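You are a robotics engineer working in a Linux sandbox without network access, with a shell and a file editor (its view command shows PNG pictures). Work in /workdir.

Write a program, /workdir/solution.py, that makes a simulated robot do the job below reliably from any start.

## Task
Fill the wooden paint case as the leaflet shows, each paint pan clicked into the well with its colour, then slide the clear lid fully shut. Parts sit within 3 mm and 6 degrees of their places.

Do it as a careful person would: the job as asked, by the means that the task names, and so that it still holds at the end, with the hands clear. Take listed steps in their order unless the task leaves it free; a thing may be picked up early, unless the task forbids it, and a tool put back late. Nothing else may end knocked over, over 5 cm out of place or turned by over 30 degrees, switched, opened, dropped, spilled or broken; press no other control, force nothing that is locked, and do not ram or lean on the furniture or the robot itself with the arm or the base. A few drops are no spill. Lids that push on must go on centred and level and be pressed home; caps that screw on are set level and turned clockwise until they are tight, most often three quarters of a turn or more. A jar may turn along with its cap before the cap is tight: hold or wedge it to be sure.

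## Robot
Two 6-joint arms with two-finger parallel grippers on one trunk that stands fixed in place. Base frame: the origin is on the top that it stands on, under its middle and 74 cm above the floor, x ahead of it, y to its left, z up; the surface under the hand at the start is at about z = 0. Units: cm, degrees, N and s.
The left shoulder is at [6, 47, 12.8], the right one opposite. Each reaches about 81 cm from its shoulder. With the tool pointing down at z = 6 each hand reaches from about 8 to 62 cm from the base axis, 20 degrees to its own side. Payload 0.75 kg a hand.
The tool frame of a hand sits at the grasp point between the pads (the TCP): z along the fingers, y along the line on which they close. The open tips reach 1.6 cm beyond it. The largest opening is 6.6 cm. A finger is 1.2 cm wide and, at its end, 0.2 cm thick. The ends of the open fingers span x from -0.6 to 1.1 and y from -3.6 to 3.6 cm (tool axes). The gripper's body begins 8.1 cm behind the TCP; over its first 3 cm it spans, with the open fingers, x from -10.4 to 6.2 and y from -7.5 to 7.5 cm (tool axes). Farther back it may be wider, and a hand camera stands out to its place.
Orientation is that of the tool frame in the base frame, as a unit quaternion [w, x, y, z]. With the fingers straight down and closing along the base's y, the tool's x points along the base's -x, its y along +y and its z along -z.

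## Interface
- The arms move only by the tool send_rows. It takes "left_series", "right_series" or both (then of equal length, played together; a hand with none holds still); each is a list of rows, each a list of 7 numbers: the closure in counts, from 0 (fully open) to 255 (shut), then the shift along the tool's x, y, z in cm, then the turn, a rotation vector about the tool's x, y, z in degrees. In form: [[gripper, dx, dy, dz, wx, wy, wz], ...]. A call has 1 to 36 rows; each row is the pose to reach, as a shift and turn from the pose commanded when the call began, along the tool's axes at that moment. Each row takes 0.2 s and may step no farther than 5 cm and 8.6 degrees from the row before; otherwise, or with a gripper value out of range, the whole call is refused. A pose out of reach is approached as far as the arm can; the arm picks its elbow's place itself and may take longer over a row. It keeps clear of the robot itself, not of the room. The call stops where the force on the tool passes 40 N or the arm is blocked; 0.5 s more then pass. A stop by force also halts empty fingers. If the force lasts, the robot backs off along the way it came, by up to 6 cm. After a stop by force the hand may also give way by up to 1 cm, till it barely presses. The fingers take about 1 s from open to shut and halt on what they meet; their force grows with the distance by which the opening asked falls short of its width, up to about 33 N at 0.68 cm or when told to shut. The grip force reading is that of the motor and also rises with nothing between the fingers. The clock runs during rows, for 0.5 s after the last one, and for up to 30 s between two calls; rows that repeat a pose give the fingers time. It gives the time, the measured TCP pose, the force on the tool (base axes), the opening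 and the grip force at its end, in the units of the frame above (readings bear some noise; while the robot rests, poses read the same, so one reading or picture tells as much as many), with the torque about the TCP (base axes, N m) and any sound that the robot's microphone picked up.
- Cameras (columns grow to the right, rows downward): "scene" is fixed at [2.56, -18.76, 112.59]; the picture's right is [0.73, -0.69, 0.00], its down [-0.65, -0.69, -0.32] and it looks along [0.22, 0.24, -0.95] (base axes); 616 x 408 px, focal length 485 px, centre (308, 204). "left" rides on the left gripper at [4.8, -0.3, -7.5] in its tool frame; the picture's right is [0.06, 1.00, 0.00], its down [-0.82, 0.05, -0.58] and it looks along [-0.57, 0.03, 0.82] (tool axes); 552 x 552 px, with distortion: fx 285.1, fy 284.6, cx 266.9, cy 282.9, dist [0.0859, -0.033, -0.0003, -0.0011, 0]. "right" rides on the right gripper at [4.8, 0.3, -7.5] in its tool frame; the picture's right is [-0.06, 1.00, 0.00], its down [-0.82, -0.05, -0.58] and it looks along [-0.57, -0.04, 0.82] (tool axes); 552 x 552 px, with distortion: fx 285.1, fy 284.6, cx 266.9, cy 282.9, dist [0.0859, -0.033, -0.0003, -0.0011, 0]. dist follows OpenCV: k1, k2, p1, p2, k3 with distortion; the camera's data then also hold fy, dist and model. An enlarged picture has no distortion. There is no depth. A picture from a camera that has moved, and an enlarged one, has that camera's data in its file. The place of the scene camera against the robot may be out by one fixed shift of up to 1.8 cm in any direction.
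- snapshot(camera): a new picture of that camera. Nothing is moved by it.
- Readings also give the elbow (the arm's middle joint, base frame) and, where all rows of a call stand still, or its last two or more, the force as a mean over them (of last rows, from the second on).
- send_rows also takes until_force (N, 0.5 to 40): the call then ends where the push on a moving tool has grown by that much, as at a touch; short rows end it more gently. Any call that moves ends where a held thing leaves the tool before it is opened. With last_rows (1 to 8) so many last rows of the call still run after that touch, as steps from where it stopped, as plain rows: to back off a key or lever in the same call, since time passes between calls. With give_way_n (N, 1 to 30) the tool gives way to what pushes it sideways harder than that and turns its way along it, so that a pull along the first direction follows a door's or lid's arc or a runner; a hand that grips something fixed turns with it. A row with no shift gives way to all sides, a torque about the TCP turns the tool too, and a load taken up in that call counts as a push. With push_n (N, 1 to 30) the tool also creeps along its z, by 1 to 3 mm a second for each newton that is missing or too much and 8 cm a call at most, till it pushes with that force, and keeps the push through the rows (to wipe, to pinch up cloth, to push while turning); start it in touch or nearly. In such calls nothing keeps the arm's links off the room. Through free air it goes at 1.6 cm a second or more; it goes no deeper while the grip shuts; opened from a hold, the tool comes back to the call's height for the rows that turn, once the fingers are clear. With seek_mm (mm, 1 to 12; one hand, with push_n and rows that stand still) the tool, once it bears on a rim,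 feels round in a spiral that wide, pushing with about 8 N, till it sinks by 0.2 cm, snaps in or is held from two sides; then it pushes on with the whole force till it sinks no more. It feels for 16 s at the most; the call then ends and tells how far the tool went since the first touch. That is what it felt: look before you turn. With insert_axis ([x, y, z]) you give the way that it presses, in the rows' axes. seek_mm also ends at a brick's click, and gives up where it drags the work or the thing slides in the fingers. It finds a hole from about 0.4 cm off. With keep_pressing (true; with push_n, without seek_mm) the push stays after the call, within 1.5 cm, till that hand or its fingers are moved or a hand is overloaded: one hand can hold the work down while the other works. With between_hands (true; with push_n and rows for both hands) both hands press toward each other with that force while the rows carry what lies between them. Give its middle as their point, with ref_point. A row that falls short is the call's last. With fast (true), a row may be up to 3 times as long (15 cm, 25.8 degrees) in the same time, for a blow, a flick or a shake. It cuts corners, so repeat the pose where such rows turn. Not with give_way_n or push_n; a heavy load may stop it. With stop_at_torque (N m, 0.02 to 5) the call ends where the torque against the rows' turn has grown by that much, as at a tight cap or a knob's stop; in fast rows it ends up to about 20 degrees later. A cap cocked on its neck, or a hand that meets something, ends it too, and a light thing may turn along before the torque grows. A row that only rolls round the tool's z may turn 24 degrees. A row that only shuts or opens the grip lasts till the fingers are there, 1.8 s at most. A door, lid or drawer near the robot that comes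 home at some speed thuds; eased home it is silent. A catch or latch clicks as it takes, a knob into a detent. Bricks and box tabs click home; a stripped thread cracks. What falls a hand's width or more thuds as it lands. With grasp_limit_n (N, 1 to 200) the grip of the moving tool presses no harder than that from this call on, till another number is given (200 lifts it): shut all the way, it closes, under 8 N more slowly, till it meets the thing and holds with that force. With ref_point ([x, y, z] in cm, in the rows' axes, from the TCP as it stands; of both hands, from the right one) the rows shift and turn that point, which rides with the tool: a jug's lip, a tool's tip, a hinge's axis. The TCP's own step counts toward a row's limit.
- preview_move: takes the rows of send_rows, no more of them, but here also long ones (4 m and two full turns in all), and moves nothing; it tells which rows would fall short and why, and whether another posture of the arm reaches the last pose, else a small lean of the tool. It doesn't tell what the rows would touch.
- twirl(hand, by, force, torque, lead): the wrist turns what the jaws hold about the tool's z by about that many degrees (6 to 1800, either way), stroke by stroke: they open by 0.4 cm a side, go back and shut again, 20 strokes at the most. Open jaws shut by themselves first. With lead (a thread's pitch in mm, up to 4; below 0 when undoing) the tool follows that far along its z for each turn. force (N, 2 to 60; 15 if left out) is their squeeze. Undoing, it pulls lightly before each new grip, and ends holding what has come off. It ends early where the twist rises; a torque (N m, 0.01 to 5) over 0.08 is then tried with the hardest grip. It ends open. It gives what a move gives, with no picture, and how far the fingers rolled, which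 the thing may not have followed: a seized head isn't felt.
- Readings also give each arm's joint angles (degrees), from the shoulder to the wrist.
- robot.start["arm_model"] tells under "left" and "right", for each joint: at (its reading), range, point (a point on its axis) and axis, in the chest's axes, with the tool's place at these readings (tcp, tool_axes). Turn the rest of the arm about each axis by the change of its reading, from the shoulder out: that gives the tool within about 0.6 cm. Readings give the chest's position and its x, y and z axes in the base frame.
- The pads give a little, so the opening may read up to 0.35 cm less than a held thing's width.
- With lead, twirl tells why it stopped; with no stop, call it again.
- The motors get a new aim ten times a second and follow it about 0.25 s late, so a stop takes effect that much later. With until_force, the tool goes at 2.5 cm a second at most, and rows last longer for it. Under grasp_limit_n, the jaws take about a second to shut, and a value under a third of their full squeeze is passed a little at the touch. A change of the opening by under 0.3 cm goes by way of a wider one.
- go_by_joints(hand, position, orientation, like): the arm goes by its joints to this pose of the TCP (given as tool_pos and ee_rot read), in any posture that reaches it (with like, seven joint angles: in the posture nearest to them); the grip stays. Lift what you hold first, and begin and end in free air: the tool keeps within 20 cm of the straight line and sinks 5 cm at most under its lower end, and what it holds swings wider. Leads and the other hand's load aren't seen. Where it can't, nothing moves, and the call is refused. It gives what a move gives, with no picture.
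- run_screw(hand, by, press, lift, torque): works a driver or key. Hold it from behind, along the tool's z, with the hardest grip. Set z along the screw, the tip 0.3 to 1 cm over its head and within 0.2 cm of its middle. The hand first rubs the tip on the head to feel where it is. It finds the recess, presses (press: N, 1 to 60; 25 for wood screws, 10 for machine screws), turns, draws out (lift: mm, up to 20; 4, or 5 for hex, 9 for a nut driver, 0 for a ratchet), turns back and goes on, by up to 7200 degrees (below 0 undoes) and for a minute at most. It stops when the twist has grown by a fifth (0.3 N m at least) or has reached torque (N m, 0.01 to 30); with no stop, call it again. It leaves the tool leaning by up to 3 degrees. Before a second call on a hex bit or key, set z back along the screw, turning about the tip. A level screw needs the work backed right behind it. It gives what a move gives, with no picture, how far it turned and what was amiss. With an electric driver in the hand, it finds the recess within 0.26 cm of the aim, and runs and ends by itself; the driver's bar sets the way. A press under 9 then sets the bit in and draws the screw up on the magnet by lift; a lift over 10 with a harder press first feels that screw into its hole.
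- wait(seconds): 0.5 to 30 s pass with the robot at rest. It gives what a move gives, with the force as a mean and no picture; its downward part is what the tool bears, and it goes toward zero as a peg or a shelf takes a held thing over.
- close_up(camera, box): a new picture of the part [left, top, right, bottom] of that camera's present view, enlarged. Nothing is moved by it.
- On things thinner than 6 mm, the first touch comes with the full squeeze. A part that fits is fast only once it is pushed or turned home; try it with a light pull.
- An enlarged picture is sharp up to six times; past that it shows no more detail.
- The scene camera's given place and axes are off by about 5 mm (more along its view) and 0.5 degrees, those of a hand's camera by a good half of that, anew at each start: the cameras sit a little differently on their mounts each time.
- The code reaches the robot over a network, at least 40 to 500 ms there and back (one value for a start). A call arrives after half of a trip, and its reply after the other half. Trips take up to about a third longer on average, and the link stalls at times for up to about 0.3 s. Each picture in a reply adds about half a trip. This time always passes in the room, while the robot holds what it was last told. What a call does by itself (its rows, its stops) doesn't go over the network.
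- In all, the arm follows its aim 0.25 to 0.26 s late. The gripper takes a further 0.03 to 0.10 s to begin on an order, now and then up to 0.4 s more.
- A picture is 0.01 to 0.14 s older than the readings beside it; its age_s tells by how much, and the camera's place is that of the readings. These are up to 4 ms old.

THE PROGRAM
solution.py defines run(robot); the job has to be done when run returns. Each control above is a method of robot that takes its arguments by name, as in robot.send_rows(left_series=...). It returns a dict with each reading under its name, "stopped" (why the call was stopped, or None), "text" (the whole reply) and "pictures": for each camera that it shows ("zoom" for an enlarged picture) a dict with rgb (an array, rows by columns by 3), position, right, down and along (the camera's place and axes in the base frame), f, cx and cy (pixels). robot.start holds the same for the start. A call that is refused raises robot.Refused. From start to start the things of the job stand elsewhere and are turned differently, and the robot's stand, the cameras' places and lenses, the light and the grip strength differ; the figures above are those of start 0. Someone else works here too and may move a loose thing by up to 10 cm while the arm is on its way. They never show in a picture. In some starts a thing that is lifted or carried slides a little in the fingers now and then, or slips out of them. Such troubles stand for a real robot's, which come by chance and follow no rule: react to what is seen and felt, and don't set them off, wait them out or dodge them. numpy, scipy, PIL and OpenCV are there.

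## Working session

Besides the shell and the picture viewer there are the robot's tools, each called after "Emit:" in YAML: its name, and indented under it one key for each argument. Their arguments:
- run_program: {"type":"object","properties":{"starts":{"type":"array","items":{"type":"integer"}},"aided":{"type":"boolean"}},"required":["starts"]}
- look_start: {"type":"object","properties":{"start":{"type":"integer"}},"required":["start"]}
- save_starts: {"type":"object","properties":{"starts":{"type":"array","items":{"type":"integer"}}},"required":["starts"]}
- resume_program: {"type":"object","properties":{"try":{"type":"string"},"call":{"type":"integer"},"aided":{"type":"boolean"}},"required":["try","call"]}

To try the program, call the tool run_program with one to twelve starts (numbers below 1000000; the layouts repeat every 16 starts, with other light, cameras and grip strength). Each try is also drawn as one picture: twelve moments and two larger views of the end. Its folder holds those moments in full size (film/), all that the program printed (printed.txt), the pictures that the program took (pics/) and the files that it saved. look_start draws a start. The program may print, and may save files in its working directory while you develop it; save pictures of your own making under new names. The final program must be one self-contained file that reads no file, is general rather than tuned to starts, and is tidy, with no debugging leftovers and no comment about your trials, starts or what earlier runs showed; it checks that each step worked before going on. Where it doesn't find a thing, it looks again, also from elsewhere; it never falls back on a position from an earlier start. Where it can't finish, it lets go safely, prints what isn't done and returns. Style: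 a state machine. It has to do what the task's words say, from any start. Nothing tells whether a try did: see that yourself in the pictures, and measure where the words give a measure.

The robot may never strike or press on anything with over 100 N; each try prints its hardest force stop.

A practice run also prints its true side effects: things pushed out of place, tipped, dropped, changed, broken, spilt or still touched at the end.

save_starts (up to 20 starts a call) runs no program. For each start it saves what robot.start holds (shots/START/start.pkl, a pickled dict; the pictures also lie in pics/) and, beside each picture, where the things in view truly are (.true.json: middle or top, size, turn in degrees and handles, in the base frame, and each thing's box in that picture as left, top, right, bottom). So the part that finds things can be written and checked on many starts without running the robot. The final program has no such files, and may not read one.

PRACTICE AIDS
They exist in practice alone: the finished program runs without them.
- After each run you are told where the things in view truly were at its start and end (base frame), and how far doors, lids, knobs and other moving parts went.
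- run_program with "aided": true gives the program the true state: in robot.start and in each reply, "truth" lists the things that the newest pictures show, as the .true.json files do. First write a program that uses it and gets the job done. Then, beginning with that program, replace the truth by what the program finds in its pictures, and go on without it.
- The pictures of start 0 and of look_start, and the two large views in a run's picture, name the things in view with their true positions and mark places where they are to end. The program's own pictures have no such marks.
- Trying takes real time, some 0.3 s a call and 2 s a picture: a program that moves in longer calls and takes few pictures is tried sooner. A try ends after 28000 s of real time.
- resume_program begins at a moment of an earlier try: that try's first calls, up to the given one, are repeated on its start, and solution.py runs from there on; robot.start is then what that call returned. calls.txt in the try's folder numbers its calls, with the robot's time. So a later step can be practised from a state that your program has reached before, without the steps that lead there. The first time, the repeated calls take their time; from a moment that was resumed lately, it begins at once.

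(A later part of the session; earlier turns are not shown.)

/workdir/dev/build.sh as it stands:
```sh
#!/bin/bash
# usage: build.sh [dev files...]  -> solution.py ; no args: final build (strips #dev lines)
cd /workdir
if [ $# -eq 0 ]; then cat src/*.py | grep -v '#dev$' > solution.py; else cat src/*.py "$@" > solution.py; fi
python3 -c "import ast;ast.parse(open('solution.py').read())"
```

```bash
cd /workdir && cat src/60_job.py
```

```text
# ---------------------------------------------------------------------------------------------
# The job
# ---------------------------------------------------------------------------------------------

# Where the hands look from: distance and bearing (toward the middle) from the shoulder, height,
# pitch and roll.
OVERVIEW = [(40, 50, 30, 8, 0), (40, 18, 30, 5, 0), (22, 25, 25, 0, 0), (22, 75, 25, 0, 0), (36, 82, 28, 0, 0)]
FURTHER_VIEWS = [(r, bearing, z, pitch, roll) for r, z, pitch, roll in
                 ((34, 22, 0, 90), (46, 20, 12, 0), (34, 22, 0, -90), (24, 16, -10, 0))
                 for bearing in (95, 65, 35, 5) if r < 40 or bearing < 90]
# Views of the case for the calibration: distance short of it, height, pitch and roll.
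CASE_VIEWS = [(0, 13, 0, -140), (0, 13, 0, -65), (2, 11, 25, 0), (0, 11, 0, 0), (0, 13, 0, 70),
              (0, 15, 0, 140), (8, 19, 0, 0)]
IN_HAND = [0.3, 0.3, 0.2, 3, 3, 3]
# Where a part is aimed, from the middle of its place, each time that it has stopped on the rim.
ASIDES = [(0, 0), (0, 0), (0.1, 0), (-0.1, 0), (0, 0.1), (0, -0.1), (0, 0)]
MOST_TROUBLES, MOST_DETOURS, MOST_STEPS = 10, 8, 500


class Job:
    """The state machine.  Each state is a method that gives the next state."""

    def __init__(self, robot):
        self.robot = robot
        self.arms = [Arm(robot, side) for side in ("left", "right")]
        self.scene = Scene(self.arms)
        self.views = []
        self.troubles, self.detours = Counter(), Counter()
        self.touched, self.unpressed, self.unchecked = set(), set(), set()
        self.name = "case"    # what is being worked on
        self.arm = None       # the working arm
        self.plan = None
        self.hold = None      # pose of the held part in the tool frame
        self.seat = None      # the pose in the case that the part is being brought to
        self.goal = None      # the same in the base frame

    def run(self, state):
        for step in itertools.count():
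            log('STATE', state.__name__, self.name); checkpoint(self, state.__name__)  #dev
            try:
                state = state()
            except (Trouble, self.robot.Refused, ValueError) as trouble:
                print(f"Trouble: {trouble}.")
                self.troubles[self.name] += 1
                if isinstance(trouble, Missing):
                    self.scene.loose.pop(self.name, None)
                state = self.recover if self.troubles[self.name] <= MOST_TROUBLES else self.give_up
            if state is None:
                return
            if step == MOST_STEPS:
                state = self.give_up

    # Moving and looking

    def travel(self, arm, goal, without=()):
        """Go to a pose by a clear way, with the part in hand if there is one."""
        hand, hold = hand_points(arm.width), self.hold if arm is self.arm else None
        if hold is not None:
            hand = np.r_[hand, load_points(SHAPES[self.name].solids, hold)]
        path = self.scene.route(arm, goal, hand, self.scene.obstacles(arm, without), hold)
        if not arm.follow(path, 3.4 if hold is None else 2.4):
            raise Trouble(f"the {arm.side} arm was stopped on its way")

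    def withdraw(self, arm):
        """Let go, take the fingers straight up and only then open them wide."""
        if arm.closure == 255:
            arm.grip(min(arm.width + 0.7, WIDEST))
        arm.lift(8 - apply(arm.tool, TIPS)[:, 2].min())
        if arm.closure:
            arm.grip(WIDEST)

    def use(self, arm):
        """Make this the working arm, with the other one out of its way."""
        if self.arm not in (None, arm):
            self.park(self.arm)
        self.arm = arm

    def park(self, arm):
        self.travel(arm, tool_down(arm.shoulder * (1, 1, 0) + (22, 0, 24)))

    def look_from(self, arm, radius, bearing, height, pitch, roll):
        """A view from a place given by distance and bearing from the shoulder, if the arm gets there."""
        heading = -arm.sign * bearing
        place = arm.shoulder * (1, 1, 0) + turn(z=heading) @ (radius, 0, height)
        self.use(arm)
        try:
            self.travel(arm, tool_down(place, heading, pitch) @ flat(0, 0, roll))
        except Trouble:
            log('no view', arm.side, radius, bearing, height, pitch, roll)  #dev
            return None
        return arm.look()

    def views_of(self, place, arms):
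        """Views of a place, first from near by and then of the whole table."""
        arms = sorted(arms, key=lambda arm: norm(place - arm.shoulder) - 12 * (arm is self.arm))
        for arm in arms:
            distance, bearing = norm((place - arm.shoulder)[:2]), -arm.sign * arm.heading(place)
            for height, roll in ((17, 0), (13, 90), (13, -90)) if distance < 70 else ():
                radius = np.clip(distance - 2, 20, 55)
                yield self.look_from(arm, radius, bearing, height, max(0, 1.6 * (radius - 47)), roll)
        for places in (OVERVIEW, FURTHER_VIEWS):
            for arm in arms:
                for place in places:
                    yield self.look_from(arm, *place)

    def held_solids(self, view):
        solids = [] if self.hold is None else SHAPES[self.name].solids
        return [solid.at(view.tool @ self.hold) for solid in solids]

    def see_case(self, view):
        """The case as this view shows it, or None.  Keeps the scene up to date."""
        fit = spot_case(view, self.scene.filled, self.scene.case, covers=self.held_solids(view))
        log('case', fit and (untwist(inv(self.scene.case) @ fit.pose), round(fit.score, 2), fit.count))  #dev
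        if fit:
            self.scene.case = levelled(fit.pose)
        return fit and fit.pose

    def aim_at_seat(self, view):
        """Set the goal from this view of the case.  Tells whether the case is where it was."""
        expected, case = self.scene.case, self.see_case(view)
        if case is not None:
            self.goal = case @ self.seat
        return case is not None and shifted(case, expected) < 1.0

    def see_held(self, view):
        """Measure how the part sits in the fingers, where it may have slid or swung."""
        if not self.holds_something():
            raise Trouble(f"the {self.name} has slipped out of the fingers")
        pads, fits = view.tool @ pose(PAD), []
        for swing in (0, 12, -12, 24, -24):
            guess = view.tool @ swung(PAD, swing) @ self.hold
            fits.append(view.fit(SHAPES[self.name].edges, guess, IN_HAND, 12, frame=pads))
            if fits[-1].score > 0.75:
                break
        fit = max(fits, key=lambda fit: fit.score)
        log('held', untwist(inv(pads) @ fit.pose @ inv(self.hold) @ pose(PAD)), round(fit.score, 2), fit.count, len(fits))  #dev
        if fit.score < 0.55:
            raise Trouble(f"the {self.name} is not in the fingers as it was")
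        self.hold = inv(view.tool) @ fit.pose

    def holds_something(self):
        return self.arm.closure == 255 and self.arm.width > 0.1

    # Getting to know the arms and the table

    def wake(self):
        for arm in self.arms:
            arm.sync()
            arm.grip(WIDEST)
        for arm in self.arms:
            self.park(arm)
            arm.balance = white_balance(self.robot.snapshot(camera=arm.side)["pictures"][arm.side]["rgb"])
        return self.find_case

    def find_case(self):
        for place in OVERVIEW + FURTHER_VIEWS:
            for arm in self.arms:
                view = self.look_from(arm, *place)
                fit = view and spot_case(view, (), loose=True)
                if fit:
                    self.scene.case = levelled(fit.pose)
                    return self.calibrate
        raise Trouble("the case is not to be seen")

    def calibrate(self):
        sightings, self.views = [], []
        for arm in sorted(self.arms, key=lambda arm: arm is not self.arm):
            out = self.scene.case[:3, 3] - arm.shoulder
            distance, bearing = norm(out[:2]), -arm.sign * arm.heading(self.scene.case[:3, 3])
            views = []
            for short, height, pitch, roll in CASE_VIEWS:
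                radius = min(distance - short, 60)
                lean = max(pitch, 1.6 * (radius - 50) + height - 12, 2 * (distance - radius - 10))
                views.append(self.look_from(arm, radius, bearing, height, min(lean, 35), roll))
            views += [self.look_from(arm, *place) for place in OVERVIEW]
            for view in filter(None, views):
                fit = spot_case(view, (), loose=True)
                if fit:
                    sightings.append(sighting(view, fit, view.q, [0.015] * 3 + [0.08] * 3))
                self.views.append(view)
            for view in self.views[-2:]:
                sightings += finger_sighting(view)
        case, agreed = calibrate(self.arms, sightings, self.scene.case)
        for arm in self.arms:
            votes = [vote for vote, seen in zip(agreed, sightings) if seen.arm is arm]
            if sum(votes) < max(6, 0.75 * len(votes)):
                raise Trouble("the views of the case do not agree")
        self.scene.case = case
        log('case', untwist(self.scene.case), *(arm.cal for arm in self.arms))  #dev
        return self.survey

    def survey(self):
        scene = self.scene
        for view in self.views:
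            view.place()
        leaflet = spot_leaflet(self.views)
        if leaflet is not None:
            scene.fixtures.append(LEAFLET.at(leaflet))
        carton = spot_carton(self.views, scene.covers())
        if carton is not None:
            scene.fixtures.append(CARTON.at(carton).grown(0.7))
        log('leaflet', leaflet is not None and untwist(leaflet), 'carton', carton is not None and untwist(carton))  #dev
        high = [view for view in self.views if view.eye[2] > 25]
        for name in PARTS:
            fits = []
            for fit in filter(None, (spot(view, name, scene.covers()) for view in high)):
                fits.append(fit)
                if fit.count > 150 and fit.score > 0.93:
                    break
            if fits:
                scene.loose[name] = levelled(max(fits, key=lambda fit: fit.count * fit.score ** 4).pose)
            log(name, len(fits), fits and untwist(scene.loose[name])[[0, 1, 5]])  #dev
        self.views = []
        return self.choose

    # Fetching a part

    def choose(self):
        scene = self.scene
        for arm in self.arms:
            if arm.has_heard("pop"):
                self.unpressed = scene.filled & set(WELLS)
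            arm.heard.clear()
        if self.unpressed and "lid" not in scene.filled:
            self.name = min(self.unpressed)
            return self.revisit
        if self.unchecked:
            return self.inspect
        todo = [name for name in PARTS if name not in scene.filled]
        if not todo:
            return self.finish
        self.name = next((shape for shape in POSTURES[todo[0]] if shape in scene.loose), todo[0])
        return self.approach if self.name in scene.loose else self.search

    def search(self):
        """Look for a part.  One that the fingers have touched may have fallen over."""
        scene, name = self.scene, self.name
        for view in filter(None, self.views_of(self.arm.tool[:3, 3], self.arms)):
            case = self.see_case(view)
            shape, place = locate(view, POSTURES[name] if name in self.touched else [name], scene)
            if shape is None:
                continue
            log('found', shape, untwist(place)); tr(self, name, False)  #dev
            if (shape == name and case is not None and apart(place, case @ PARTS[name].seat) < 0.3
                    and seated(view, case, name)[0]):
                self.put_in()
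            else:
                scene.loose[shape] = place
            return self.choose
        raise Trouble(f"the {name} is not to be seen")

    def approach(self):
        name = self.name
        self.plan = plan = self.scene.next_move(name, self.detours[name] < MOST_DETOURS)
        if plan is None:
            raise Missing(f"no hand can take the {name} to its place")
        log('plan', plan.thing, plan.arm.side, round(plan.cost, 2), untwist(plan.source @ inv(plan.hold))[:3], 'pitch', plan.pitch, 'width', plan.width, plan.opening, 'spot', plan.spot is not None and untwist(plan.spot))  #dev
        self.detours[name] += plan.spot is not None
        self.hover()
        return self.take_case if plan.thing == "case" else self.grasp

    def hover(self):
        """Bring the opened fingers over what the plan has them take."""
        plan = self.plan
        self.use(plan.arm)
        plan.arm.closure = closure_for(plan.opening)
        self.travel(plan.arm, raised(plan.source @ inv(plan.hold), HOVER))

    def close_on(self, goal, what):
        """Come down to the goal and shut the fingers."""
        arm, width = self.arm, self.plan.width
        arm.glide(raised(goal, 2.0), 1.5)
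        arm.settle(raised(goal, 2.0), PAD, (0.2, 0.2, 0.6, 2, 2, 2))
        arm.glide(raised(goal, 0.5), 0.7)
        if arm.lower(goal, PAD) > 0.35:
            raise Trouble(f"the fingers do not get down round the {what}")
        arm.grip(0)
        log('grasped', arm.miss(goal, PAD), arm.width)  #dev
        centred = norm(arm.miss(goal, PAD)[:2]) < 0.6
        if not (centred and self.holds_something() and width - 0.45 < arm.width < width + 0.3):
            raise Missing(f"the fingers did not close on the {what}")

    def grasp(self):
        arm, name, plan = self.arm, self.name, self.plan
        askew = plan.source[2, 3] > 0
        covers = [] if name in ("lid", "brush") else case_solids(self.scene.case)
        fit = arm.look().fit(SHAPES[name].edges, plan.source, ASKEW if askew else LEVEL, 14, covers)
        log('part', untwist(inv(plan.source) @ fit.pose), round(fit.score, 2), fit.count)  #dev
        if fit.score < (0.45 if name in TURNS else 0.6):
            raise Missing(f"the {name} is no longer where it was seen")
        source = righted(name, fit.pose) if askew else levelled(fit.pose)
        goal = source @ inv(plan.hold)
        self.touched.add(name)
        self.close_on(goal, name)
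        self.hold = inv(arm.tool) @ source
        self.hold[1, 3] = plan.hold[1, 3]
        del self.scene.loose[name]
        if name == "lid" and under_lips(self.scene.case, fit.pose):
            arm.lift(GROOVE_FLOOR - source[2, 3], 0.5)
            return self.shut_lid
        if not arm.lift(max(1.5, CASE_TOP + 1 - source[2, 3])):
            raise Trouble(f"the {name} was not lifted")
        if plan.thing != name:
            self.name, self.hold = plan.thing, self.hold @ TURNS[name][1]
        if plan.spot is not None:
            return self.set_down
        return self.carry_lid if name == "lid" else self.carry

    def bring_over(self, target, height):
        """Carry the held part to above the target, turned as suits the arm.  Gives that turn of it."""
        arm, scene = self.arm, self.scene
        places = [target @ spin for spin in spins_of(self.name)]
        cost, place = scene.best_stance(arm, self.hold, places, self.plan.width + 0.5,
                                        scene.obstacles(arm, [self.name]))
        if cost == math.inf:
            raise Trouble(f"the {self.name} cannot be put in its place as it is held")
        self.travel(arm, raised(place @ inv(self.hold), height))
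        return inv(target) @ place

    def release(self):
        self.hold = None
        self.arm.grip(self.plan.width + 0.7, self.arm.aim)

    def set_down(self):
        arm = self.arm
        place = self.plan.spot @ self.bring_over(self.plan.spot, HOVER)
        with suppress(Trouble):
            self.see_held(arm.look())
        goal = place @ inv(self.hold)
        arm.glide(raised(goal, 0.8), 1.0)
        arm.lower(raised(goal, -0.15), self.hold[:3, 3], 3.0)
        self.scene.loose[self.name] = levelled(arm.tool @ self.hold)
        self.release()
        self.withdraw(arm)
        tr(self, self.name)  #dev
        return self.choose

    # Moving the case, where it does not suit a part as it stands

    def take_case(self):
        scene, plan = self.scene, self.plan
        if self.see_case(self.arm.look()) is None or shifted(scene.case, plan.source) > 1.5:
            return self.regain_case
        self.close_on(scene.case @ inv(plan.hold), "wall of the case")
        return self.drag_case

    def drag_case(self):
        arm, plan = self.arm, self.plan
        path = [arm.joints(T) for T in tow_path(plan.source, plan.spot, plan.hold)[1:]]
        self.unchecked |= self.scene.filled
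        if not arm.follow(path, 0.6):
            raise Trouble("the case does not slide")
        self.scene.case = plan.spot
        tr(self, 'lid')  #dev
        arm.grip(plan.opening)
        self.withdraw(arm)
        return self.regain_case

    def regain_case(self):
        arms = self.arms if self.hold is None else [self.arm]
        for view in filter(None, self.views_of(self.scene.case[:3, 3], arms)):
            if self.see_case(view) is not None:
                return self.choose if self.hold is None else self.carry_lid if self.name == "lid" else self.carry
        raise Trouble("the case is not to be seen")

    # Putting a part in the case

    def carry(self):
        seat = PARTS[self.name].seat
        self.seat = seat @ self.bring_over(self.scene.case @ seat, 4.3)
        view = self.arm.look()
        self.see_held(view)
        return self.insert if self.aim_at_seat(view) else self.regain_case

    def insert(self):
        """Lower the part into its place.  Where it stops on the rim, lift it and try a little aside."""
        arm, name = self.arm, self.name
        for attempt, aside in enumerate(ASIDES):
            arm.glide(raised(self.goal @ inv(self.hold), 1.4), 1.2)
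            view, expected = arm.look(), self.goal
            self.see_held(view)
            self.aim_at_seat(view)
            if apart(self.goal, expected) > 1:
                raise Trouble("the case has moved")
            goal, point = self.goal @ flat(*aside) @ inv(self.hold), self.hold[:3, 3]
            goal = raised(goal, max(0, TRAY_TOP - apply(self.seat @ inv(self.hold), TIPS)[:, 2].min()))
            arm.settle(raised(goal, 1.2), point, (0.25, 0.25, 0.35, 1.5, 1.5, 1.5))
            arm.lower(raised(goal, 0.9), point)
            arm.plunge(raised(goal, TRAY_TOP - WELL_FLOOR), point, 0.3)
            left = arm.lower(goal, point)
            log('left', attempt, left, arm.miss(goal, point))  #dev
            if left < (0.3 if name in WELLS else min(0.18 + 0.02 * attempt, 0.3)) and self.holds_something():
                self.release()
                self.put_in()
                return self.press if name in WELLS else self.check
        raise Trouble(f"the {name} does not go down into its place")

    def put_in(self):
        """Note that the part is in its place, and what is still to be done about that."""
        self.scene.filled.add(self.name)
        self.unchecked.add(self.name)
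        self.unpressed |= {self.name} & set(WELLS)

    def revisit(self):
        """Go back to a pan that may not be clicked in."""
        scene = self.scene
        self.plan = scene.plan(self.name, scene.case @ PARTS[self.name].seat)
        if self.plan is None:
            raise Trouble(f"no hand can press the {self.name} home")
        self.seat = inv(scene.case) @ self.plan.source
        self.hover()
        return self.press if self.aim_at_seat(self.arm.look()) else self.regain_case

    def press(self):
        """Push a pan home with the fingertips, harder and harder till it has clicked."""
        arm = self.arm
        goal = self.goal @ inv(self.plan.hold)
        goal = raised(goal, self.goal[2, 3] + PAINT_LEVEL - apply(goal, (0.35, 0, FINGERTIP))[2])
        arm.glide(raised(goal, 1.2), 1.2)
        arm.grip(0.4)
        arm.glide(raised(goal, 0.2), 0.5)
        for force in (6, 10, 15, 20):
            arm.drive([arm.bear((0, 0, -force), PAD)] * 2)
            log('pressed', arm.miss(goal, PAD), arm.load(), arm.heard)  #dev
            if force >= 10 and arm.has_heard("snap"):
                break
        arm.glide(raised(goal, 1.0), 1.0)
        self.unpressed.discard(self.name)
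        return self.check

    def check(self):
        """A look at the part from where the hand is.  Before the lid goes on, all are checked anew."""
        self.withdraw(self.arm)
        tr(self, self.name)  #dev
        self.judge(self.arm.look(), {self.name})
        if len(self.scene.filled) == len(PARTS) - 1:
            self.unchecked = set(self.scene.filled)
        return self.choose

    def inspect(self):
        """Look at the whole case from above, with the other hand too if a part seems astray."""
        scene, seen = self.scene, False
        points = apply(scene.case, corners((-10, -3, 3, 10), (-7, 0, 7), (TRAY_TOP,)))
        for arm in (self.arm, self.helper):
            self.use(arm)
            goal = cheapest(scene.viewpoints(arm, points, self.helper.solids(self.helper.q)))
            if goal is None:
                continue
            self.travel(arm, goal)
            seen |= self.judge(arm.look(), self.unchecked)
            if not self.unchecked:
                return self.choose
        if seen:
            self.strike_off(self.unchecked)
        return self.regain_case

    def judge(self, view, names):
        """Tick off those of the parts that the view shows in their places.  Tells whether it shows the case."""
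        case = self.see_case(view)
        if case is None:
            return False
        for name in names:
            sits, place = seated(view, case, name)
            if sits:
                self.unchecked = self.unchecked - {name}
            elif place is not None:
                self.scene.loose[name] = place
        self.strike_off(names & set(self.scene.loose))
        return True

    def strike_off(self, names):
        """These parts, if any, are not in their places after all."""
        if names:
            self.name = next(name for name in PARTS if name in names)
            self.scene.filled, self.unchecked = self.scene.filled - names, self.unchecked - names
            raise Trouble(f"the {self.name} does not sit in its place")

    # The lid

    @property
    def helper(self):
        return self.scene.other(self.arm)

    def in_grooves(self):
        """Whether the hand has the lid, with its nose under the lips of the case."""
        return self.name == "lid" and self.hold is not None and under_lips(self.scene.case, self.arm.tool @ self.hold)

    def watch(self):
        """Have the other hand look at the case and the lid.  Gives the lid's nose in the case's frame."""
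        arm, view = self.arm, self.helper.look()
        covers = [HAND_BLOCK.at(arm.tool)]
        case = spot_case(view, self.scene.filled, self.scene.case, covers=covers, least_score=0.55)  # the lid dims it
        guesses = [arm.tool @ self.hold @ swung((KNOB_X, 0, 0), swing) for swing in (0, 2, -2, 4)]
        lid = max((view.fit(lid_edges, guess, [0.5, 0.5, 0.4, 1.5, 2.5, 1.5], 14, covers) for guess in guesses),
                  key=lambda fit: fit.score)
        log('watch case', case and (untwist(inv(self.scene.case) @ case.pose), round(case.score, 2), case.count), 'lid', untwist(inv(arm.tool @ self.hold) @ lid.pose), round(lid.score, 2), lid.count)  #dev
        if case is None or lid.score < 0.55 or not self.holds_something():
            raise Trouble("the case and the lid are not seen where they should be")
        self.scene.case = levelled(case.pose)
        against = inv(case.pose) @ lid.pose
        self.hold = inv(arm.tool) @ self.scene.case @ against
        log('   nose', apply(against, LID_NOSE), 'knob', apply(against, (10, 0, 0)), rotvec(against[:3, :3])); tr(self, 'lid')  #dev
        return apply(against, LID_NOSE)

    def lid_goal(self, depth, nose=0.0, tail=0.0):
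        """The tool pose at which the lid is that far in, with its nose and tail that much too high."""
        slope = math.degrees((nose - tail) / 21)
        return self.scene.case @ LID_ENTRY @ flat(-depth, 0, z=nose) @ swung(LID_NOSE, slope) @ inv(self.hold)

    def carry_lid(self):
        arm, scene = self.arm, self.scene
        self.see_held(arm.look())
        if scene.run_in_cost(arm, self.hold) == math.inf:
            raise Trouble("the lid cannot be slid in as it is held")
        watchpoints = sorted(scene.watchpoints(arm, self.hold), key=lambda option: option[0])[:4]
        self.travel(arm, self.lid_goal(-1.5, 2.2, 2.2))
        self.see_held(arm.look())
        self.travel(self.helper, watchpoints[self.troubles["lid"] % len(watchpoints)][1])
        return self.lay_lid

    def lay_lid(self):
        """Lay the lid's nose on the ledge in front of the grooves."""
        arm, expected = self.arm, self.scene.case
        self.watch()
        if shifted(self.scene.case, expected) > 1.5:
            self.park(self.helper)
            return self.carry_lid
        arm.glide(self.lid_goal(0, 0.9, 1.2), 1.0)
        for _ in range(3):
            self.watch()
            goal, nose = self.lid_goal(0, 0.8, 1.1), apply(self.hold, LID_NOSE)
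            if norm(arm.miss(goal, nose)[:2]) < 0.2:
                break
            arm.settle(goal, nose, (0.12, 0.12, 0.25, 1.0, 1.0, 0.7))
        for sink, gap in ((0.2, 0.12), (0.45, 0.12), (0.7, 0.25)):
            arm.glide(self.lid_goal(0, -sink, 0.3), 0.4)
            x, y, z = self.watch()
            if x < 11.4 and abs(y) < 0.35 and -0.35 < z - GROOVE_FLOOR < gap:
                return self.enter_lid
        raise Trouble("the lid's nose does not lie on the ledge")

    def enter_lid(self):
        """Slide the lid past the first parts, and see that it neither lags nor takes the case along."""
        for depth, sink in ((3.0, 0.1), (7.5, 0.0)):
            case = self.scene.case
            self.arm.glide(self.lid_goal(depth, -sink, sink), 0.5)
            lag = self.watch()[0] - (apply(LID_ENTRY, LID_NOSE)[0] - depth)
            if lag > 1.5 or shifted(case, self.scene.case) > 0.5 or not self.in_grooves():
                raise Trouble("the lid does not run in its grooves")
        return self.shut_lid

    def shut_lid(self):
        """Push the lid home with the fingers loose round its knob, so that it cannot jam."""
        arm = self.arm
        arm.grip(2.3)
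        self.park(self.helper)
        near, home, back = (self.lid_goal(depth, 0.3, 0.3) for depth in (19.5, 22.5, 21.5))
        if (inv(self.scene.case) @ arm.tool @ self.hold)[0, 3] > 3:
            arm.glide(near, 1.0)
        arm.glide(home, 0.3)
        tr(self, 'lid')  #dev
        arm.glide(back, 0.5)
        self.hold = None
        self.put_in()
        self.withdraw(arm)
        return self.choose

    # Troubles and endings

    def recover(self):
        """Get clear; then try again with the part as it is held, or begin afresh with it."""
        for arm in self.arms:
            arm.sync()
        if self.name == "case":
            return self.wake
        arm, scene = self.arm, self.scene
        if self.plan is not None:
            scene.failures[self.plan.thing, self.plan.arm.side, self.plan.pitch] += 1
        if self.hold is None or not self.holds_something():
            self.hold = self.plan = None
            self.withdraw(arm)
            return self.choose
        if self.in_grooves():
            arm.glide(self.lid_goal(-0.3, 0.1, 0.2), 0.6)
        arm.lift(max(0.5, CASE_TOP + 1.5 - (arm.tool @ self.hold)[2, 3]), 1.0)
        self.park(self.helper)
        if self.troubles[self.name] % 2 and self.plan.spot is None:
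            return self.regain_case if self.name == "lid" else self.carry
        return self.put_aside

    def put_aside(self):
        scene, name = self.scene, self.name
        if name == "lid":
            self.unchecked |= scene.filled
        for spot in scene.free_spots(name, self.arm.tool @ self.hold):
            if scene.placing_cost(name, self.arm, self.hold, self.plan.width, spot) < 2:
                self.plan = self.plan._replace(spot=spot)
                return self.set_down
        raise Trouble(f"there is no free spot for the {name}")

    def give_up(self):
        with suppress(Trouble, self.robot.Refused):
            if self.hold is not None and self.holds_something() and not self.in_grooves():
                self.put_aside()()
        return self.finish if self.hold is None else self.lay_down

    def lay_down(self):
        """Take what is still in the hand straight down till it rests on something."""
        arm = self.arm
        with suppress(Trouble, self.robot.Refused):
            for _ in range(int((arm.tool @ self.hold)[2, 3] / 0.6) + 1):
                if not (self.holds_something() and arm.glide(raised(arm.tool, -0.6), 0.5)) or arm.load() > 5:
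                    break
        return self.finish

    def finish(self):
        self.hold = None
        for arm in self.arms:
            with suppress(Trouble, self.robot.Refused):
                self.withdraw(arm)
                self.park(arm)
        todo = [name for name in PARTS if name not in self.scene.filled - self.unpressed - self.unchecked]
        print("Not in place: " + ", ".join(todo) + "." if todo else "The case is filled and its lid is shut.")
        return None


def run(robot):
    job = Job(robot)
    job.run(job.wake)
```

```bash
cd /workdir && dev/build.sh && grep -n "log(\|[^a-z]tr(\|checkpoint(\|truth" solution.py; awk 'length>120' solution.py; wc -l solution.py; cp solution.py tmp/final_v4.py; sed -n 1,500p solution.py
```

```text
724:        shade = np.log(self.sample(pixels) + 0.03) @ tint.astype(np.float32)
2098 solution.py
"""Fill the paint case as its leaflet shows and slide the lid shut.

Both arms first calibrate themselves by looking at the case, whose shape is known.  Every part is
then located, in the hand and in the case, by fitting its edges to the pictures of a hand camera.
Units are cm, degrees, N and s; a pose is a 4 x 4 matrix.
"""
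import copy
import itertools
import math
from collections import Counter, namedtuple
from contextlib import suppress
from functools import lru_cache

import cv2
import numpy as np
from scipy.optimize import least_squares
from scipy.spatial import ConvexHull
from scipy.spatial.transform import Rotation


class Trouble(Exception):
    """A step did not work; the state machine decides how to go on."""


class Missing(Trouble):
    """A part is not where it was taken to be."""


# ---------------------------------------------------------------------------------------------
# Poses and solids
# ---------------------------------------------------------------------------------------------

inv = np.linalg.inv
norm = np.linalg.norm
UP = np.array([0.0, 0.0, 1.0])


def turn(x=0.0, y=0.0, z=0.0):
    """Rotation matrix of a rotation vector."""
    return cv2.Rodrigues(np.radians([x, y, z]))[0]


def rotvec(R):
    return np.degrees(Rotation.from_matrix(R).as_rotvec())


def pose(p=(0, 0, 0), R=None):
    T = np.eye(4)
    T[:3, 3] = p
    if R is not None:
        T[:3, :3] = R
    return T


def flat(x, y, yaw=0.0, z=0.0):
    """Pose of something that lies level."""
    return pose((x, y, z), turn(z=yaw))


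def twist(v):
    """Pose from a shift and a rotation vector."""
    return pose(v[:3], turn(*v[3:]))


def untwist(T):
    return np.r_[T[:3, 3], rotvec(T[:3, :3])]


def raised(T, dz):
    return pose((0, 0, dz)) @ T


def swung(point, angle):
    """A turn about the y axis through a point."""
    return pose(point, turn(y=angle)) @ pose(np.negative(point))


def apply(T, points):
    return np.asarray(points, float) @ T[:3, :3].T + T[:3, 3]


def yaw_of(T):
    return math.degrees(math.atan2(T[1, 0], T[0, 0]))


def tilt_of(T):
    return math.degrees(math.acos(np.clip(T[2, 2], -1, 1)))


def levelled(T, z=0.0):
    return flat(T[0, 3], T[1, 3], yaw_of(T), z)


def wrap(angle, period=360.0):
    return (angle + period / 2) % period - period / 2


def apart(A, B):
    """Horizontal distance between two poses."""
    return norm(A[:2, 3] - B[:2, 3])


def shifted(A, B):
    """How far a point 10 cm from the origin can be apart between two level poses."""
    return apart(A, B) + 10 * math.radians(abs(wrap(yaw_of(A) - yaw_of(B))))


def tool_down(p, yaw=0.0, pitch=0.0):
    """Tool pose with the fingers down, leaning by pitch toward the heading yaw."""
    return pose(p, turn(z=yaw) @ turn(y=-pitch) @ np.diag([-1.0, 1.0, -1.0]))


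def corners(xs, ys, zs):
    return np.array(list(itertools.product(xs, ys, zs)), float)


def ring(radius, z, n=32, centre=(0.0, 0.0)):
    a = np.arange(n) * 2 * np.pi / n
    return np.c_[centre[0] + radius * np.cos(a), centre[1] + radius * np.sin(a), np.full(n, z)]


class Solid:
    """A convex body, kept as its faces' planes."""

    def __init__(self, points, planes=None):
        self.points = np.asarray(points, float)
        if planes is None:
            planes = np.unique(ConvexHull(self.points).equations.round(6), axis=0)
        self.planes = planes

    def at(self, T):
        return Solid(apply(T, self.points), self.planes @ inv(T))

    def grown(self, margin):
        return Solid(self.points, self.planes - (0, 0, 0, margin))

    def distance(self, points):
        """Distance of the points from the body (a lower bound; negative inside)."""
        return (points @ self.planes[:, :3].T + self.planes[:, 3]).max(axis=-1)

    def hides(self, points, eye, margin):
        """Which points the body, grown by margin, hides from the eye."""
        start = points @ self.planes[:, :3].T + self.planes[:, 3] - margin
        end = self.planes[:, :3] @ eye + self.planes[:, 3] - margin
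        cross = start / (start - end + 1e-12)
        enter = np.where(start > 0, cross, 0).max(axis=1)
        leave = np.where(end > 0, cross, 1).min(axis=1)
        return ~((start > 0) & (end > 0)).any(axis=1) & (enter < leave)


def box(xs, ys, zs):
    return Solid(corners(xs, ys, zs))


def post(radius, bottom, top):
    return Solid(np.r_[ring(radius, bottom, 12), ring(radius, top, 12)])


# ---------------------------------------------------------------------------------------------
# Arms
# ---------------------------------------------------------------------------------------------

UPPER_ARM, FOREARM, HAND, ELBOW_KINK = 30.594, 30.0, 19.97, 11.31
LINK_TO_TOOL = np.array([[0.0, 0.0, 1.0], [0.0, 1.0, 0.0], [-1.0, 0.0, 0.0]])
JOINT_MIN = np.array([-165, -98, 33, -110, 15, -165])
JOINT_MAX = np.array([165, 64, 173, 110, 120, 165])
WIDEST = 6.6
FINGERTIP = 1.6
TIPS = corners((-0.15, 0.9), (0,), (FINGERTIP,))
STIFFNESS = np.array([75.0, 460.0, 395.0, 18.0, 65.0, 18.0])  # N cm for each degree of lag

# Calibration: joint offsets, camera on its mount, shift of the base, sag under the arm's weight.
CAL_SIGMA = np.r_[[0.8] * 3, [3.0] * 3, [0.3] * 3, [0.3] * 3, 0.6, 0.3, 0.3, [0.3] * 3]


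def closure_for(width):
    return int(round(255 * np.clip(1 - width / WIDEST, 0, 1)))


def finger_solids(width):
    """The two fingers in the tool frame: a wedge and a knuckle each."""
    solids = []
    for s in (1, -1):
        y = s * width / 2
        wedge = np.r_[corners((-0.15, 0.9), (y, y + s * 0.2), (FINGERTIP,)),
                      corners((-1.3, 2.9), (y, y + s * 2.2), (-5.0,))]
        solids += [Solid(wedge), box((-3.5, 3.55), (y, y + s * 2.3), (-8.1, -5.3))]
    return solids


def hand_points(width):
    """Points on the skin of the hand, in the tool frame."""
    points = []
    for h in (0, 0.5, 1, 1.6, 2.3, 3.2, 4.5, 6.6, 8.5):
        ys = np.array([width / 2, width / 2 + min(0.2 + 0.3 * h, 2.3)])
        points.append(corners((-0.6 - 0.2 * h, 0.2, 0.9 + 0.33 * h), np.r_[ys, -ys], (FINGERTIP - h,)))
    points.append(corners(np.linspace(-4, 6.2, 4), np.linspace(-7.5, 7.5, 6), (-8.1, -11.1)))
    points.append(corners((-7, -10.4), (-4, 0, 4), (-8.1, -11.1)))
    points.append(corners((-13.5, -9, -4, 4), (-4, 0, 4), (-11.5, -15, -19)))
    return np.concatenate(points)


HAND_BLOCK = Solid(hand_points(WIDEST))


class Arm:
    """One arm: its calibrated kinematics, its hand camera and moves that allow for friction."""

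    def __init__(self, robot, side):
        self.robot, self.side = robot, side
        self.sign = 1 if side == "left" else -1
        self.shoulder = np.add(robot.start["chest position"],
                               robot.start["arm_model"][side]["point"][1])
        self.cal = np.zeros(len(CAL_SIGMA))
        self.balance = np.ones(3)
        self.closure = 0
        self.heard = []
        self.read(robot.start)
        self.mount = inv(self.nominal(self.q)) @ camera_pose(robot.start["pictures"][side])
        self.aim = self.q.copy()
        self.last_view = View(self, robot.start["pictures"][side])

    # Kinematics.  Joint vectors are in terms of the readings; poses are true ones.

    def links(self, q):
        waist = turn(z=q[0])
        elbow = self.shoulder + waist @ turn(y=q[1] + ELBOW_KINK)[:, 2] * UPPER_ARM
        forearm = waist @ turn(y=q[1] + q[2] - 90)
        wrist = elbow + forearm[:, 0] * FOREARM
        R = forearm @ turn(x=q[3]) @ turn(y=q[4]) @ turn(x=q[5]) @ LINK_TO_TOOL
        return elbow, wrist, pose(wrist + HAND * R[:, 2], R)

    def nominal(self, q):
        return self.links(q)[2]

    def nominal_joints(self, T):
        """The joints for a pose as it is read; the arm is stretched if the pose lies too far."""
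        w = T[:3, 3] - HAND * T[:3, 2] - self.shoulder
        r, d = math.hypot(w[0], w[1]), np.clip(norm(w), 3, UPPER_ARM + FOREARM - 1e-6)
        waist = math.degrees(math.atan2(w[1], w[0]))
        inner = math.acos((UPPER_ARM ** 2 + FOREARM ** 2 - d * d) / (2 * UPPER_ARM * FOREARM))
        rise = math.acos((UPPER_ARM ** 2 + d * d - FOREARM ** 2) / (2 * UPPER_ARM * d))
        elbow = 180 + ELBOW_KINK - math.degrees(inner)
        shoulder = 90 - ELBOW_KINK - math.degrees(math.atan2(w[2], r) + rise)
        M = (turn(z=waist) @ turn(y=shoulder + elbow - 90)).T @ T[:3, :3] @ LINK_TO_TOOL.T
        wrist = math.atan2(M[1, 0], -M[2, 0]), math.acos(np.clip(M[0, 0], -1, 1)), \
            math.atan2(M[0, 1], M[0, 2])
        return np.r_[waist, shoulder, elbow, np.degrees(wrist)]

    @staticmethod
    def levers(q):
        """How much of the arm's weight bears on shoulder, elbow and wrist (0 to 1)."""
        wrist = math.cos(math.radians(q[1] + q[2] + q[4] - 90))
        elbow = 0.8 * math.cos(math.radians(q[1] + q[2] - 90)) + 0.2 * wrist
        shoulder = 0.55 * math.sin(math.radians(q[1] + ELBOW_KINK)) + 0.45 * elbow
        return np.array([shoulder, elbow, wrist])

    def offsets(self, q, cal):
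        offsets = cal[:6].copy()
        offsets[[1, 2, 4]] += cal[15:18] * self.levers(q)
        return offsets

    def forward(self, q, cal=None):
        cal = self.cal if cal is None else cal
        return pose(cal[12:15]) @ self.nominal(q + self.offsets(q, cal))

    def camera(self, q, cal=None):
        cal = self.cal if cal is None else cal
        return self.forward(q, cal) @ self.mount @ twist(cal[6:12])

    def joints(self, T):
        """Joints that put the tool at T, or None if they lie farther out of their range than now."""
        q = self.nominal_joints(pose(-self.cal[12:15]) @ T)
        q = q - self.offsets(q - self.cal[:6], self.cal)
        low, high = np.minimum(JOINT_MIN, self.q - 0.1), np.maximum(JOINT_MAX, self.q + 0.1)
        return q if np.all((q >= low) & (q <= high)) else None

    @property
    def tool(self):
        return self.forward(self.q)

    def heading(self, p):
        """Direction of a point as seen from the shoulder."""
        return math.degrees(math.atan2(p[1] - self.shoulder[1], p[0] - self.shoulder[0]))

    def skin(self, q, hand):
        """Points on the hand and the forearm."""
        elbow, wrist, T = self.links(q + self.cal[:6])
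        forearm = np.linspace(wrist, elbow, 6)[:, None] + corners((-3, 3), (-3, 3), (-3,))
        return np.r_[apply(T, hand), forearm.reshape(-1, 3)] + self.cal[12:15]

    def solids(self, q):
        """The hand and the forearm as bodies."""
        elbow, wrist, _ = self.links(q + self.cal[:6])
        forearm = np.array([wrist, elbow])[:, None] + corners(*[(-3, 3)] * 3) + self.cal[12:15]
        return [HAND_BLOCK.at(self.forward(q)), Solid(forearm.reshape(-1, 3))]

    # Motion

    def read(self, reply):
        w, x, y, z = reply[self.side + "_ee_rot"]
        T = pose(reply[self.side + "_tool_pos"], Rotation.from_quat([x, y, z, w]).as_matrix())
        self.q = self.nominal_joints(T)
        self.width = reply[self.side + "_width"]

    def sync(self):
        """Command the present pose outright, so that the commanded pose is known."""
        T = self.nominal(self.rest())
        x, y, z, w = Rotation.from_matrix(T[:3, :3]).as_quat().tolist()
        try:
            self.read(self.robot.go_by_joints(hand=self.side, position=T[:3, 3].tolist(),
                                              orientation=[w, x, y, z]))
            self.aim = self.nominal_joints(T)
        except self.robot.Refused:
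            self.aim = self.q.copy()

    def drag(self, q, way):
        """How far the aim has to lead the joints for them to move the given way (+1, 0, -1)."""
        load = max(self.levers(q)[0], 0.1)
        sag = np.array([0, 1.4 * load + 0.07, 0.4, 0, 0.05, 0])
        friction = np.array([0.08, 0.35 + 0.55 * load, 0.35, 0.12, 0.1, 0.15])
        return way * friction - sag

    def send(self, aims, closure=None):
        """Send one row for each aim, then one for a new closure.  Tells whether all of them ran."""
        back = inv(self.nominal(self.aim))
        rows = [[self.closure, *untwist(back @ self.nominal(a)).tolist()] for a in aims]
        if closure is not None:
            self.closure = closure
            rows.append([closure, *rows[-1][1:]])
        reply = self.robot.send_rows(**{self.side + "_series": rows})
        self.read(reply)
        self.heard += [line for line in reply["text"].splitlines() if line.startswith("heard")]
        if reply["stopped"] or "out of reach" in reply["text"]:
            self.aim = self.q.copy()
            return False
        self.aim = np.array(aims[-1])
        return True

    def drive(self, aims):
        """Send any number of aims, in as many calls as the rows' limits need."""
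        chain, last = [], self.aim
        for aim in aims:
            step = untwist(inv(self.nominal(last)) @ self.nominal(aim))
            n = math.ceil(max(norm(step[:3]) / 4.5, norm(step[3:]) / 7.5, 0.01))
            chain += list(np.linspace(last, aim, n + 1)[1:])
            last = aim
        while chain:
            back = inv(self.nominal(self.aim))
            n = 1
            while n < min(36, len(chain)) and norm(untwist(back @ self.nominal(chain[n]))[3:]) < 140:
                n += 1
            if not self.send(chain[:n]):
                return False
            chain = chain[n:]
        return True

    def follow(self, path, speed=3.2):
        """Move along a path of joint vectors, at speed cm a row."""
        path = np.array([self.q, *path])
        poses = [self.nominal(q) for q in path]
        steps = [untwist(inv(a) @ b) for a, b in zip(poses, poses[1:])]
        clock = np.cumsum([0] + [max(norm(s[:3]) / speed, norm(s[3:]) / min(2.2 * speed, 6.5), 1e-6)
                                 for s in steps])
        rows = math.ceil(clock[-1]) + 1
        ticks = np.cumsum([0.5] + [1.0] * (rows - 2) + [0.5])
        way, last, aims = np.zeros(6), self.q, []
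        for t in ticks / ticks[-1] * clock[-1]:
            q = np.array([np.interp(t, clock, column) for column in path.T])
            way = np.where(np.abs(q - last) > 0.02, np.sign(q - last), way)
            aims.append(q + self.drag(q, way))
            last = q
        return self.drive(aims)

    def line(self, start, end):
        """Joint path for a straight move between two poses, or None if it is out of reach."""
        step = untwist(inv(start) @ end)
        n = math.ceil(max(norm(step[:3]), norm(step[3:]) / 4, 1))
        path = [self.joints(start @ twist(step * k / n)) for k in range(1, n + 1)]
        if any(q is None for q in path) or np.abs(np.diff(path, axis=0)).max(initial=0) > 45:
            return None
        return path

    def glide(self, goal, speed=2.0):
        """Move straight to the goal."""
        path = self.line(self.tool, goal) or [self.joints(goal)]
        if path[-1] is None or np.abs(path[0] - self.q).max() > 45:
            raise Trouble(f"the {self.side} hand cannot reach where it has to go")
        return self.follow(path, speed)

    def lift(self, by, speed=1.5):
        """Go straight up by that much, or as far as the arm reaches."""
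        paths = (self.line(self.tool, raised(self.tool, dz)) for dz in np.arange(by, 0, -0.5))
        path = next(filter(None, paths), None)
        return path is None or self.follow(path, speed)

    def rest(self):
        """The aim at which no joint creeps."""
        return self.q + self.drag(self.q, 0)

    def slopes(self, point):
        """How a point that rides with the tool shifts, and the tool turns, for a degree of each joint."""
        T = self.tool
        moved = [self.forward(self.q + d) for d in 0.1 * np.eye(6)]
        return np.array([np.r_[apply(M, point) - apply(T, point), rotvec(M[:3, :3] @ T[:3, :3].T)]
                         for M in moved]).T / 0.1

    def miss(self, goal, point):
        """How far such a point, and the tool's turn, are from where they would be at the goal."""
        T = self.tool
        return np.r_[apply(T, point) - apply(goal, point), rotvec(T[:3, :3] @ goal[:3, :3].T)]

    def led(self, change):
        """The aim at which the joints make a small change and the others stay."""
        way = np.sign(change)
        lead = way * np.maximum(way * (self.aim - self.q), way * self.drag(self.q, 0.7 * way))
        return np.where(np.abs(change) > 0.02, self.q + change + lead, self.rest())

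    def settle(self, goal, point, tolerance, tries=6, from_above=False):
        """Bring a point that rides with the tool to where it is when the tool is at goal.

        tolerance holds the shifts and turns allowed, in base axes.  The large joints stick and
        slip, so the wrist does as much as it can.  With from_above the point is only lined up,
        so that the shoulder alone will bring it down on its goal.
        """
        for _ in range(tries):
            error, slopes = self.miss(goal, point), self.slopes(point)
            if from_above:
                fall = slopes[:, 1] / slopes[2, 1]
                error, slopes = error - fall * error[2], slopes - np.outer(fall, slopes[2])
            error, slopes = error / tolerance, slopes / np.array(tolerance)[:, None]
            if np.abs(error).max() < 1:
                break
            for joints in ([4], [3], [5], [3, 4], [3, 4, 5], [1, 3, 4, 5], [0, 1, 3, 4, 5], list(range(6))):
                change = np.zeros(6)
                change[joints] = np.linalg.lstsq(slopes[:, joints], -error, rcond=1e-3)[0]
                if np.abs(error + slopes @ change).max() < 0.7:
                    break
            if not self.drive([self.led(change)]):
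                break

    def load(self):
        """The downward force that the shoulder's lag stands for."""
        lag = (self.aim - self.q - self.drag(self.q, 1))[1]
        return lag * STIFFNESS[1] / max(norm(self.tool[:2, 3] - self.shoulder[:2]), 28)

    def plunge(self, goal, point, beyond):
        """Line the point up over the goal, and take it through there in one move of the shoulder."""
        self.settle(goal, point, (0.05, 0.05, 1, 2, 2, 0.6), 8, from_above=True)
        change, aim = np.zeros(6), self.aim.copy()
        change[1] = -(self.miss(goal, point)[2] + beyond) / self.slopes(point)[2, 1]
        aim[1] = self.led(change)[1]
        self.drive([aim])

    def lower(self, goal, point, force=6.0):
        """Go down to the goal in small steps by the shoulder, while the wrist steers the point.

        Ends early where the tool bears on something.  Gives the height that is left.
        """
        weights, joints = 1 / np.array([0.05, 0.05, 0.05, 2.0, 2.0, 0.7]), [0, 1, 3, 4, 5]
        for _ in range(12):
            error = self.miss(goal, point)
            if error[2] < 0.1 or self.load() > force:
                break
            error[2] = min(error[2], 0.3)
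            change = np.zeros(6)
            slopes = self.slopes(point)[:, joints] * weights[:, None]
            change[joints] = np.linalg.lstsq(slopes, -error * weights, rcond=1e-3)[0]
            if not self.drive([self.led(change)]):
                break
        return self.miss(goal, point)[2]

    def bear(self, force, point):
        """The aim at which a point that touches something pushes on it with the force (base axes)."""
        torque = np.degrees(self.slopes(point)[:3].T @ force)
        lag = torque / STIFFNESS
        return self.q + lag + self.drag(self.q, np.clip(lag / 0.3, -1, 1) * (1, 1, 0, 0, 0, 0))

    def grip(self, width, aim=None):
        """Open or shut the fingers to a width."""
        self.send([self.rest() if aim is None else aim], closure_for(width))

    def has_heard(self, sound):
        return any(sound in line for line in self.heard)

    def look(self):
        picture = self.robot.snapshot(camera=self.side)["pictures"][self.side]
        self.last_view = View(self, picture)
        return self.last_view
# ---------------------------------------------------------------------------------------------
# Pictures and edge fitting
# ---------------------------------------------------------------------------------------------

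TABLE_TINT = np.array([1.07, 1.0, 0.82])
PAINT = dict(red=(2, 9, 0.6), orange=(22, 8, 0.66), yellow=(44, 8, 0.66),
             green=(131, 30, 0.36), blue=(222, 18, 0.45), purple=(277, 22, 0.36))
PINK = (350, 14, 0.3)

# What grows across an edge, toward its inside, as weights on red, green and blue.
BRIGHT, DARK, WHITE, ANY = (0.34, 0.33, 0.33), (-0.34, -0.33, -0.33), (0, 0, 1), (0, 0, 0)
```

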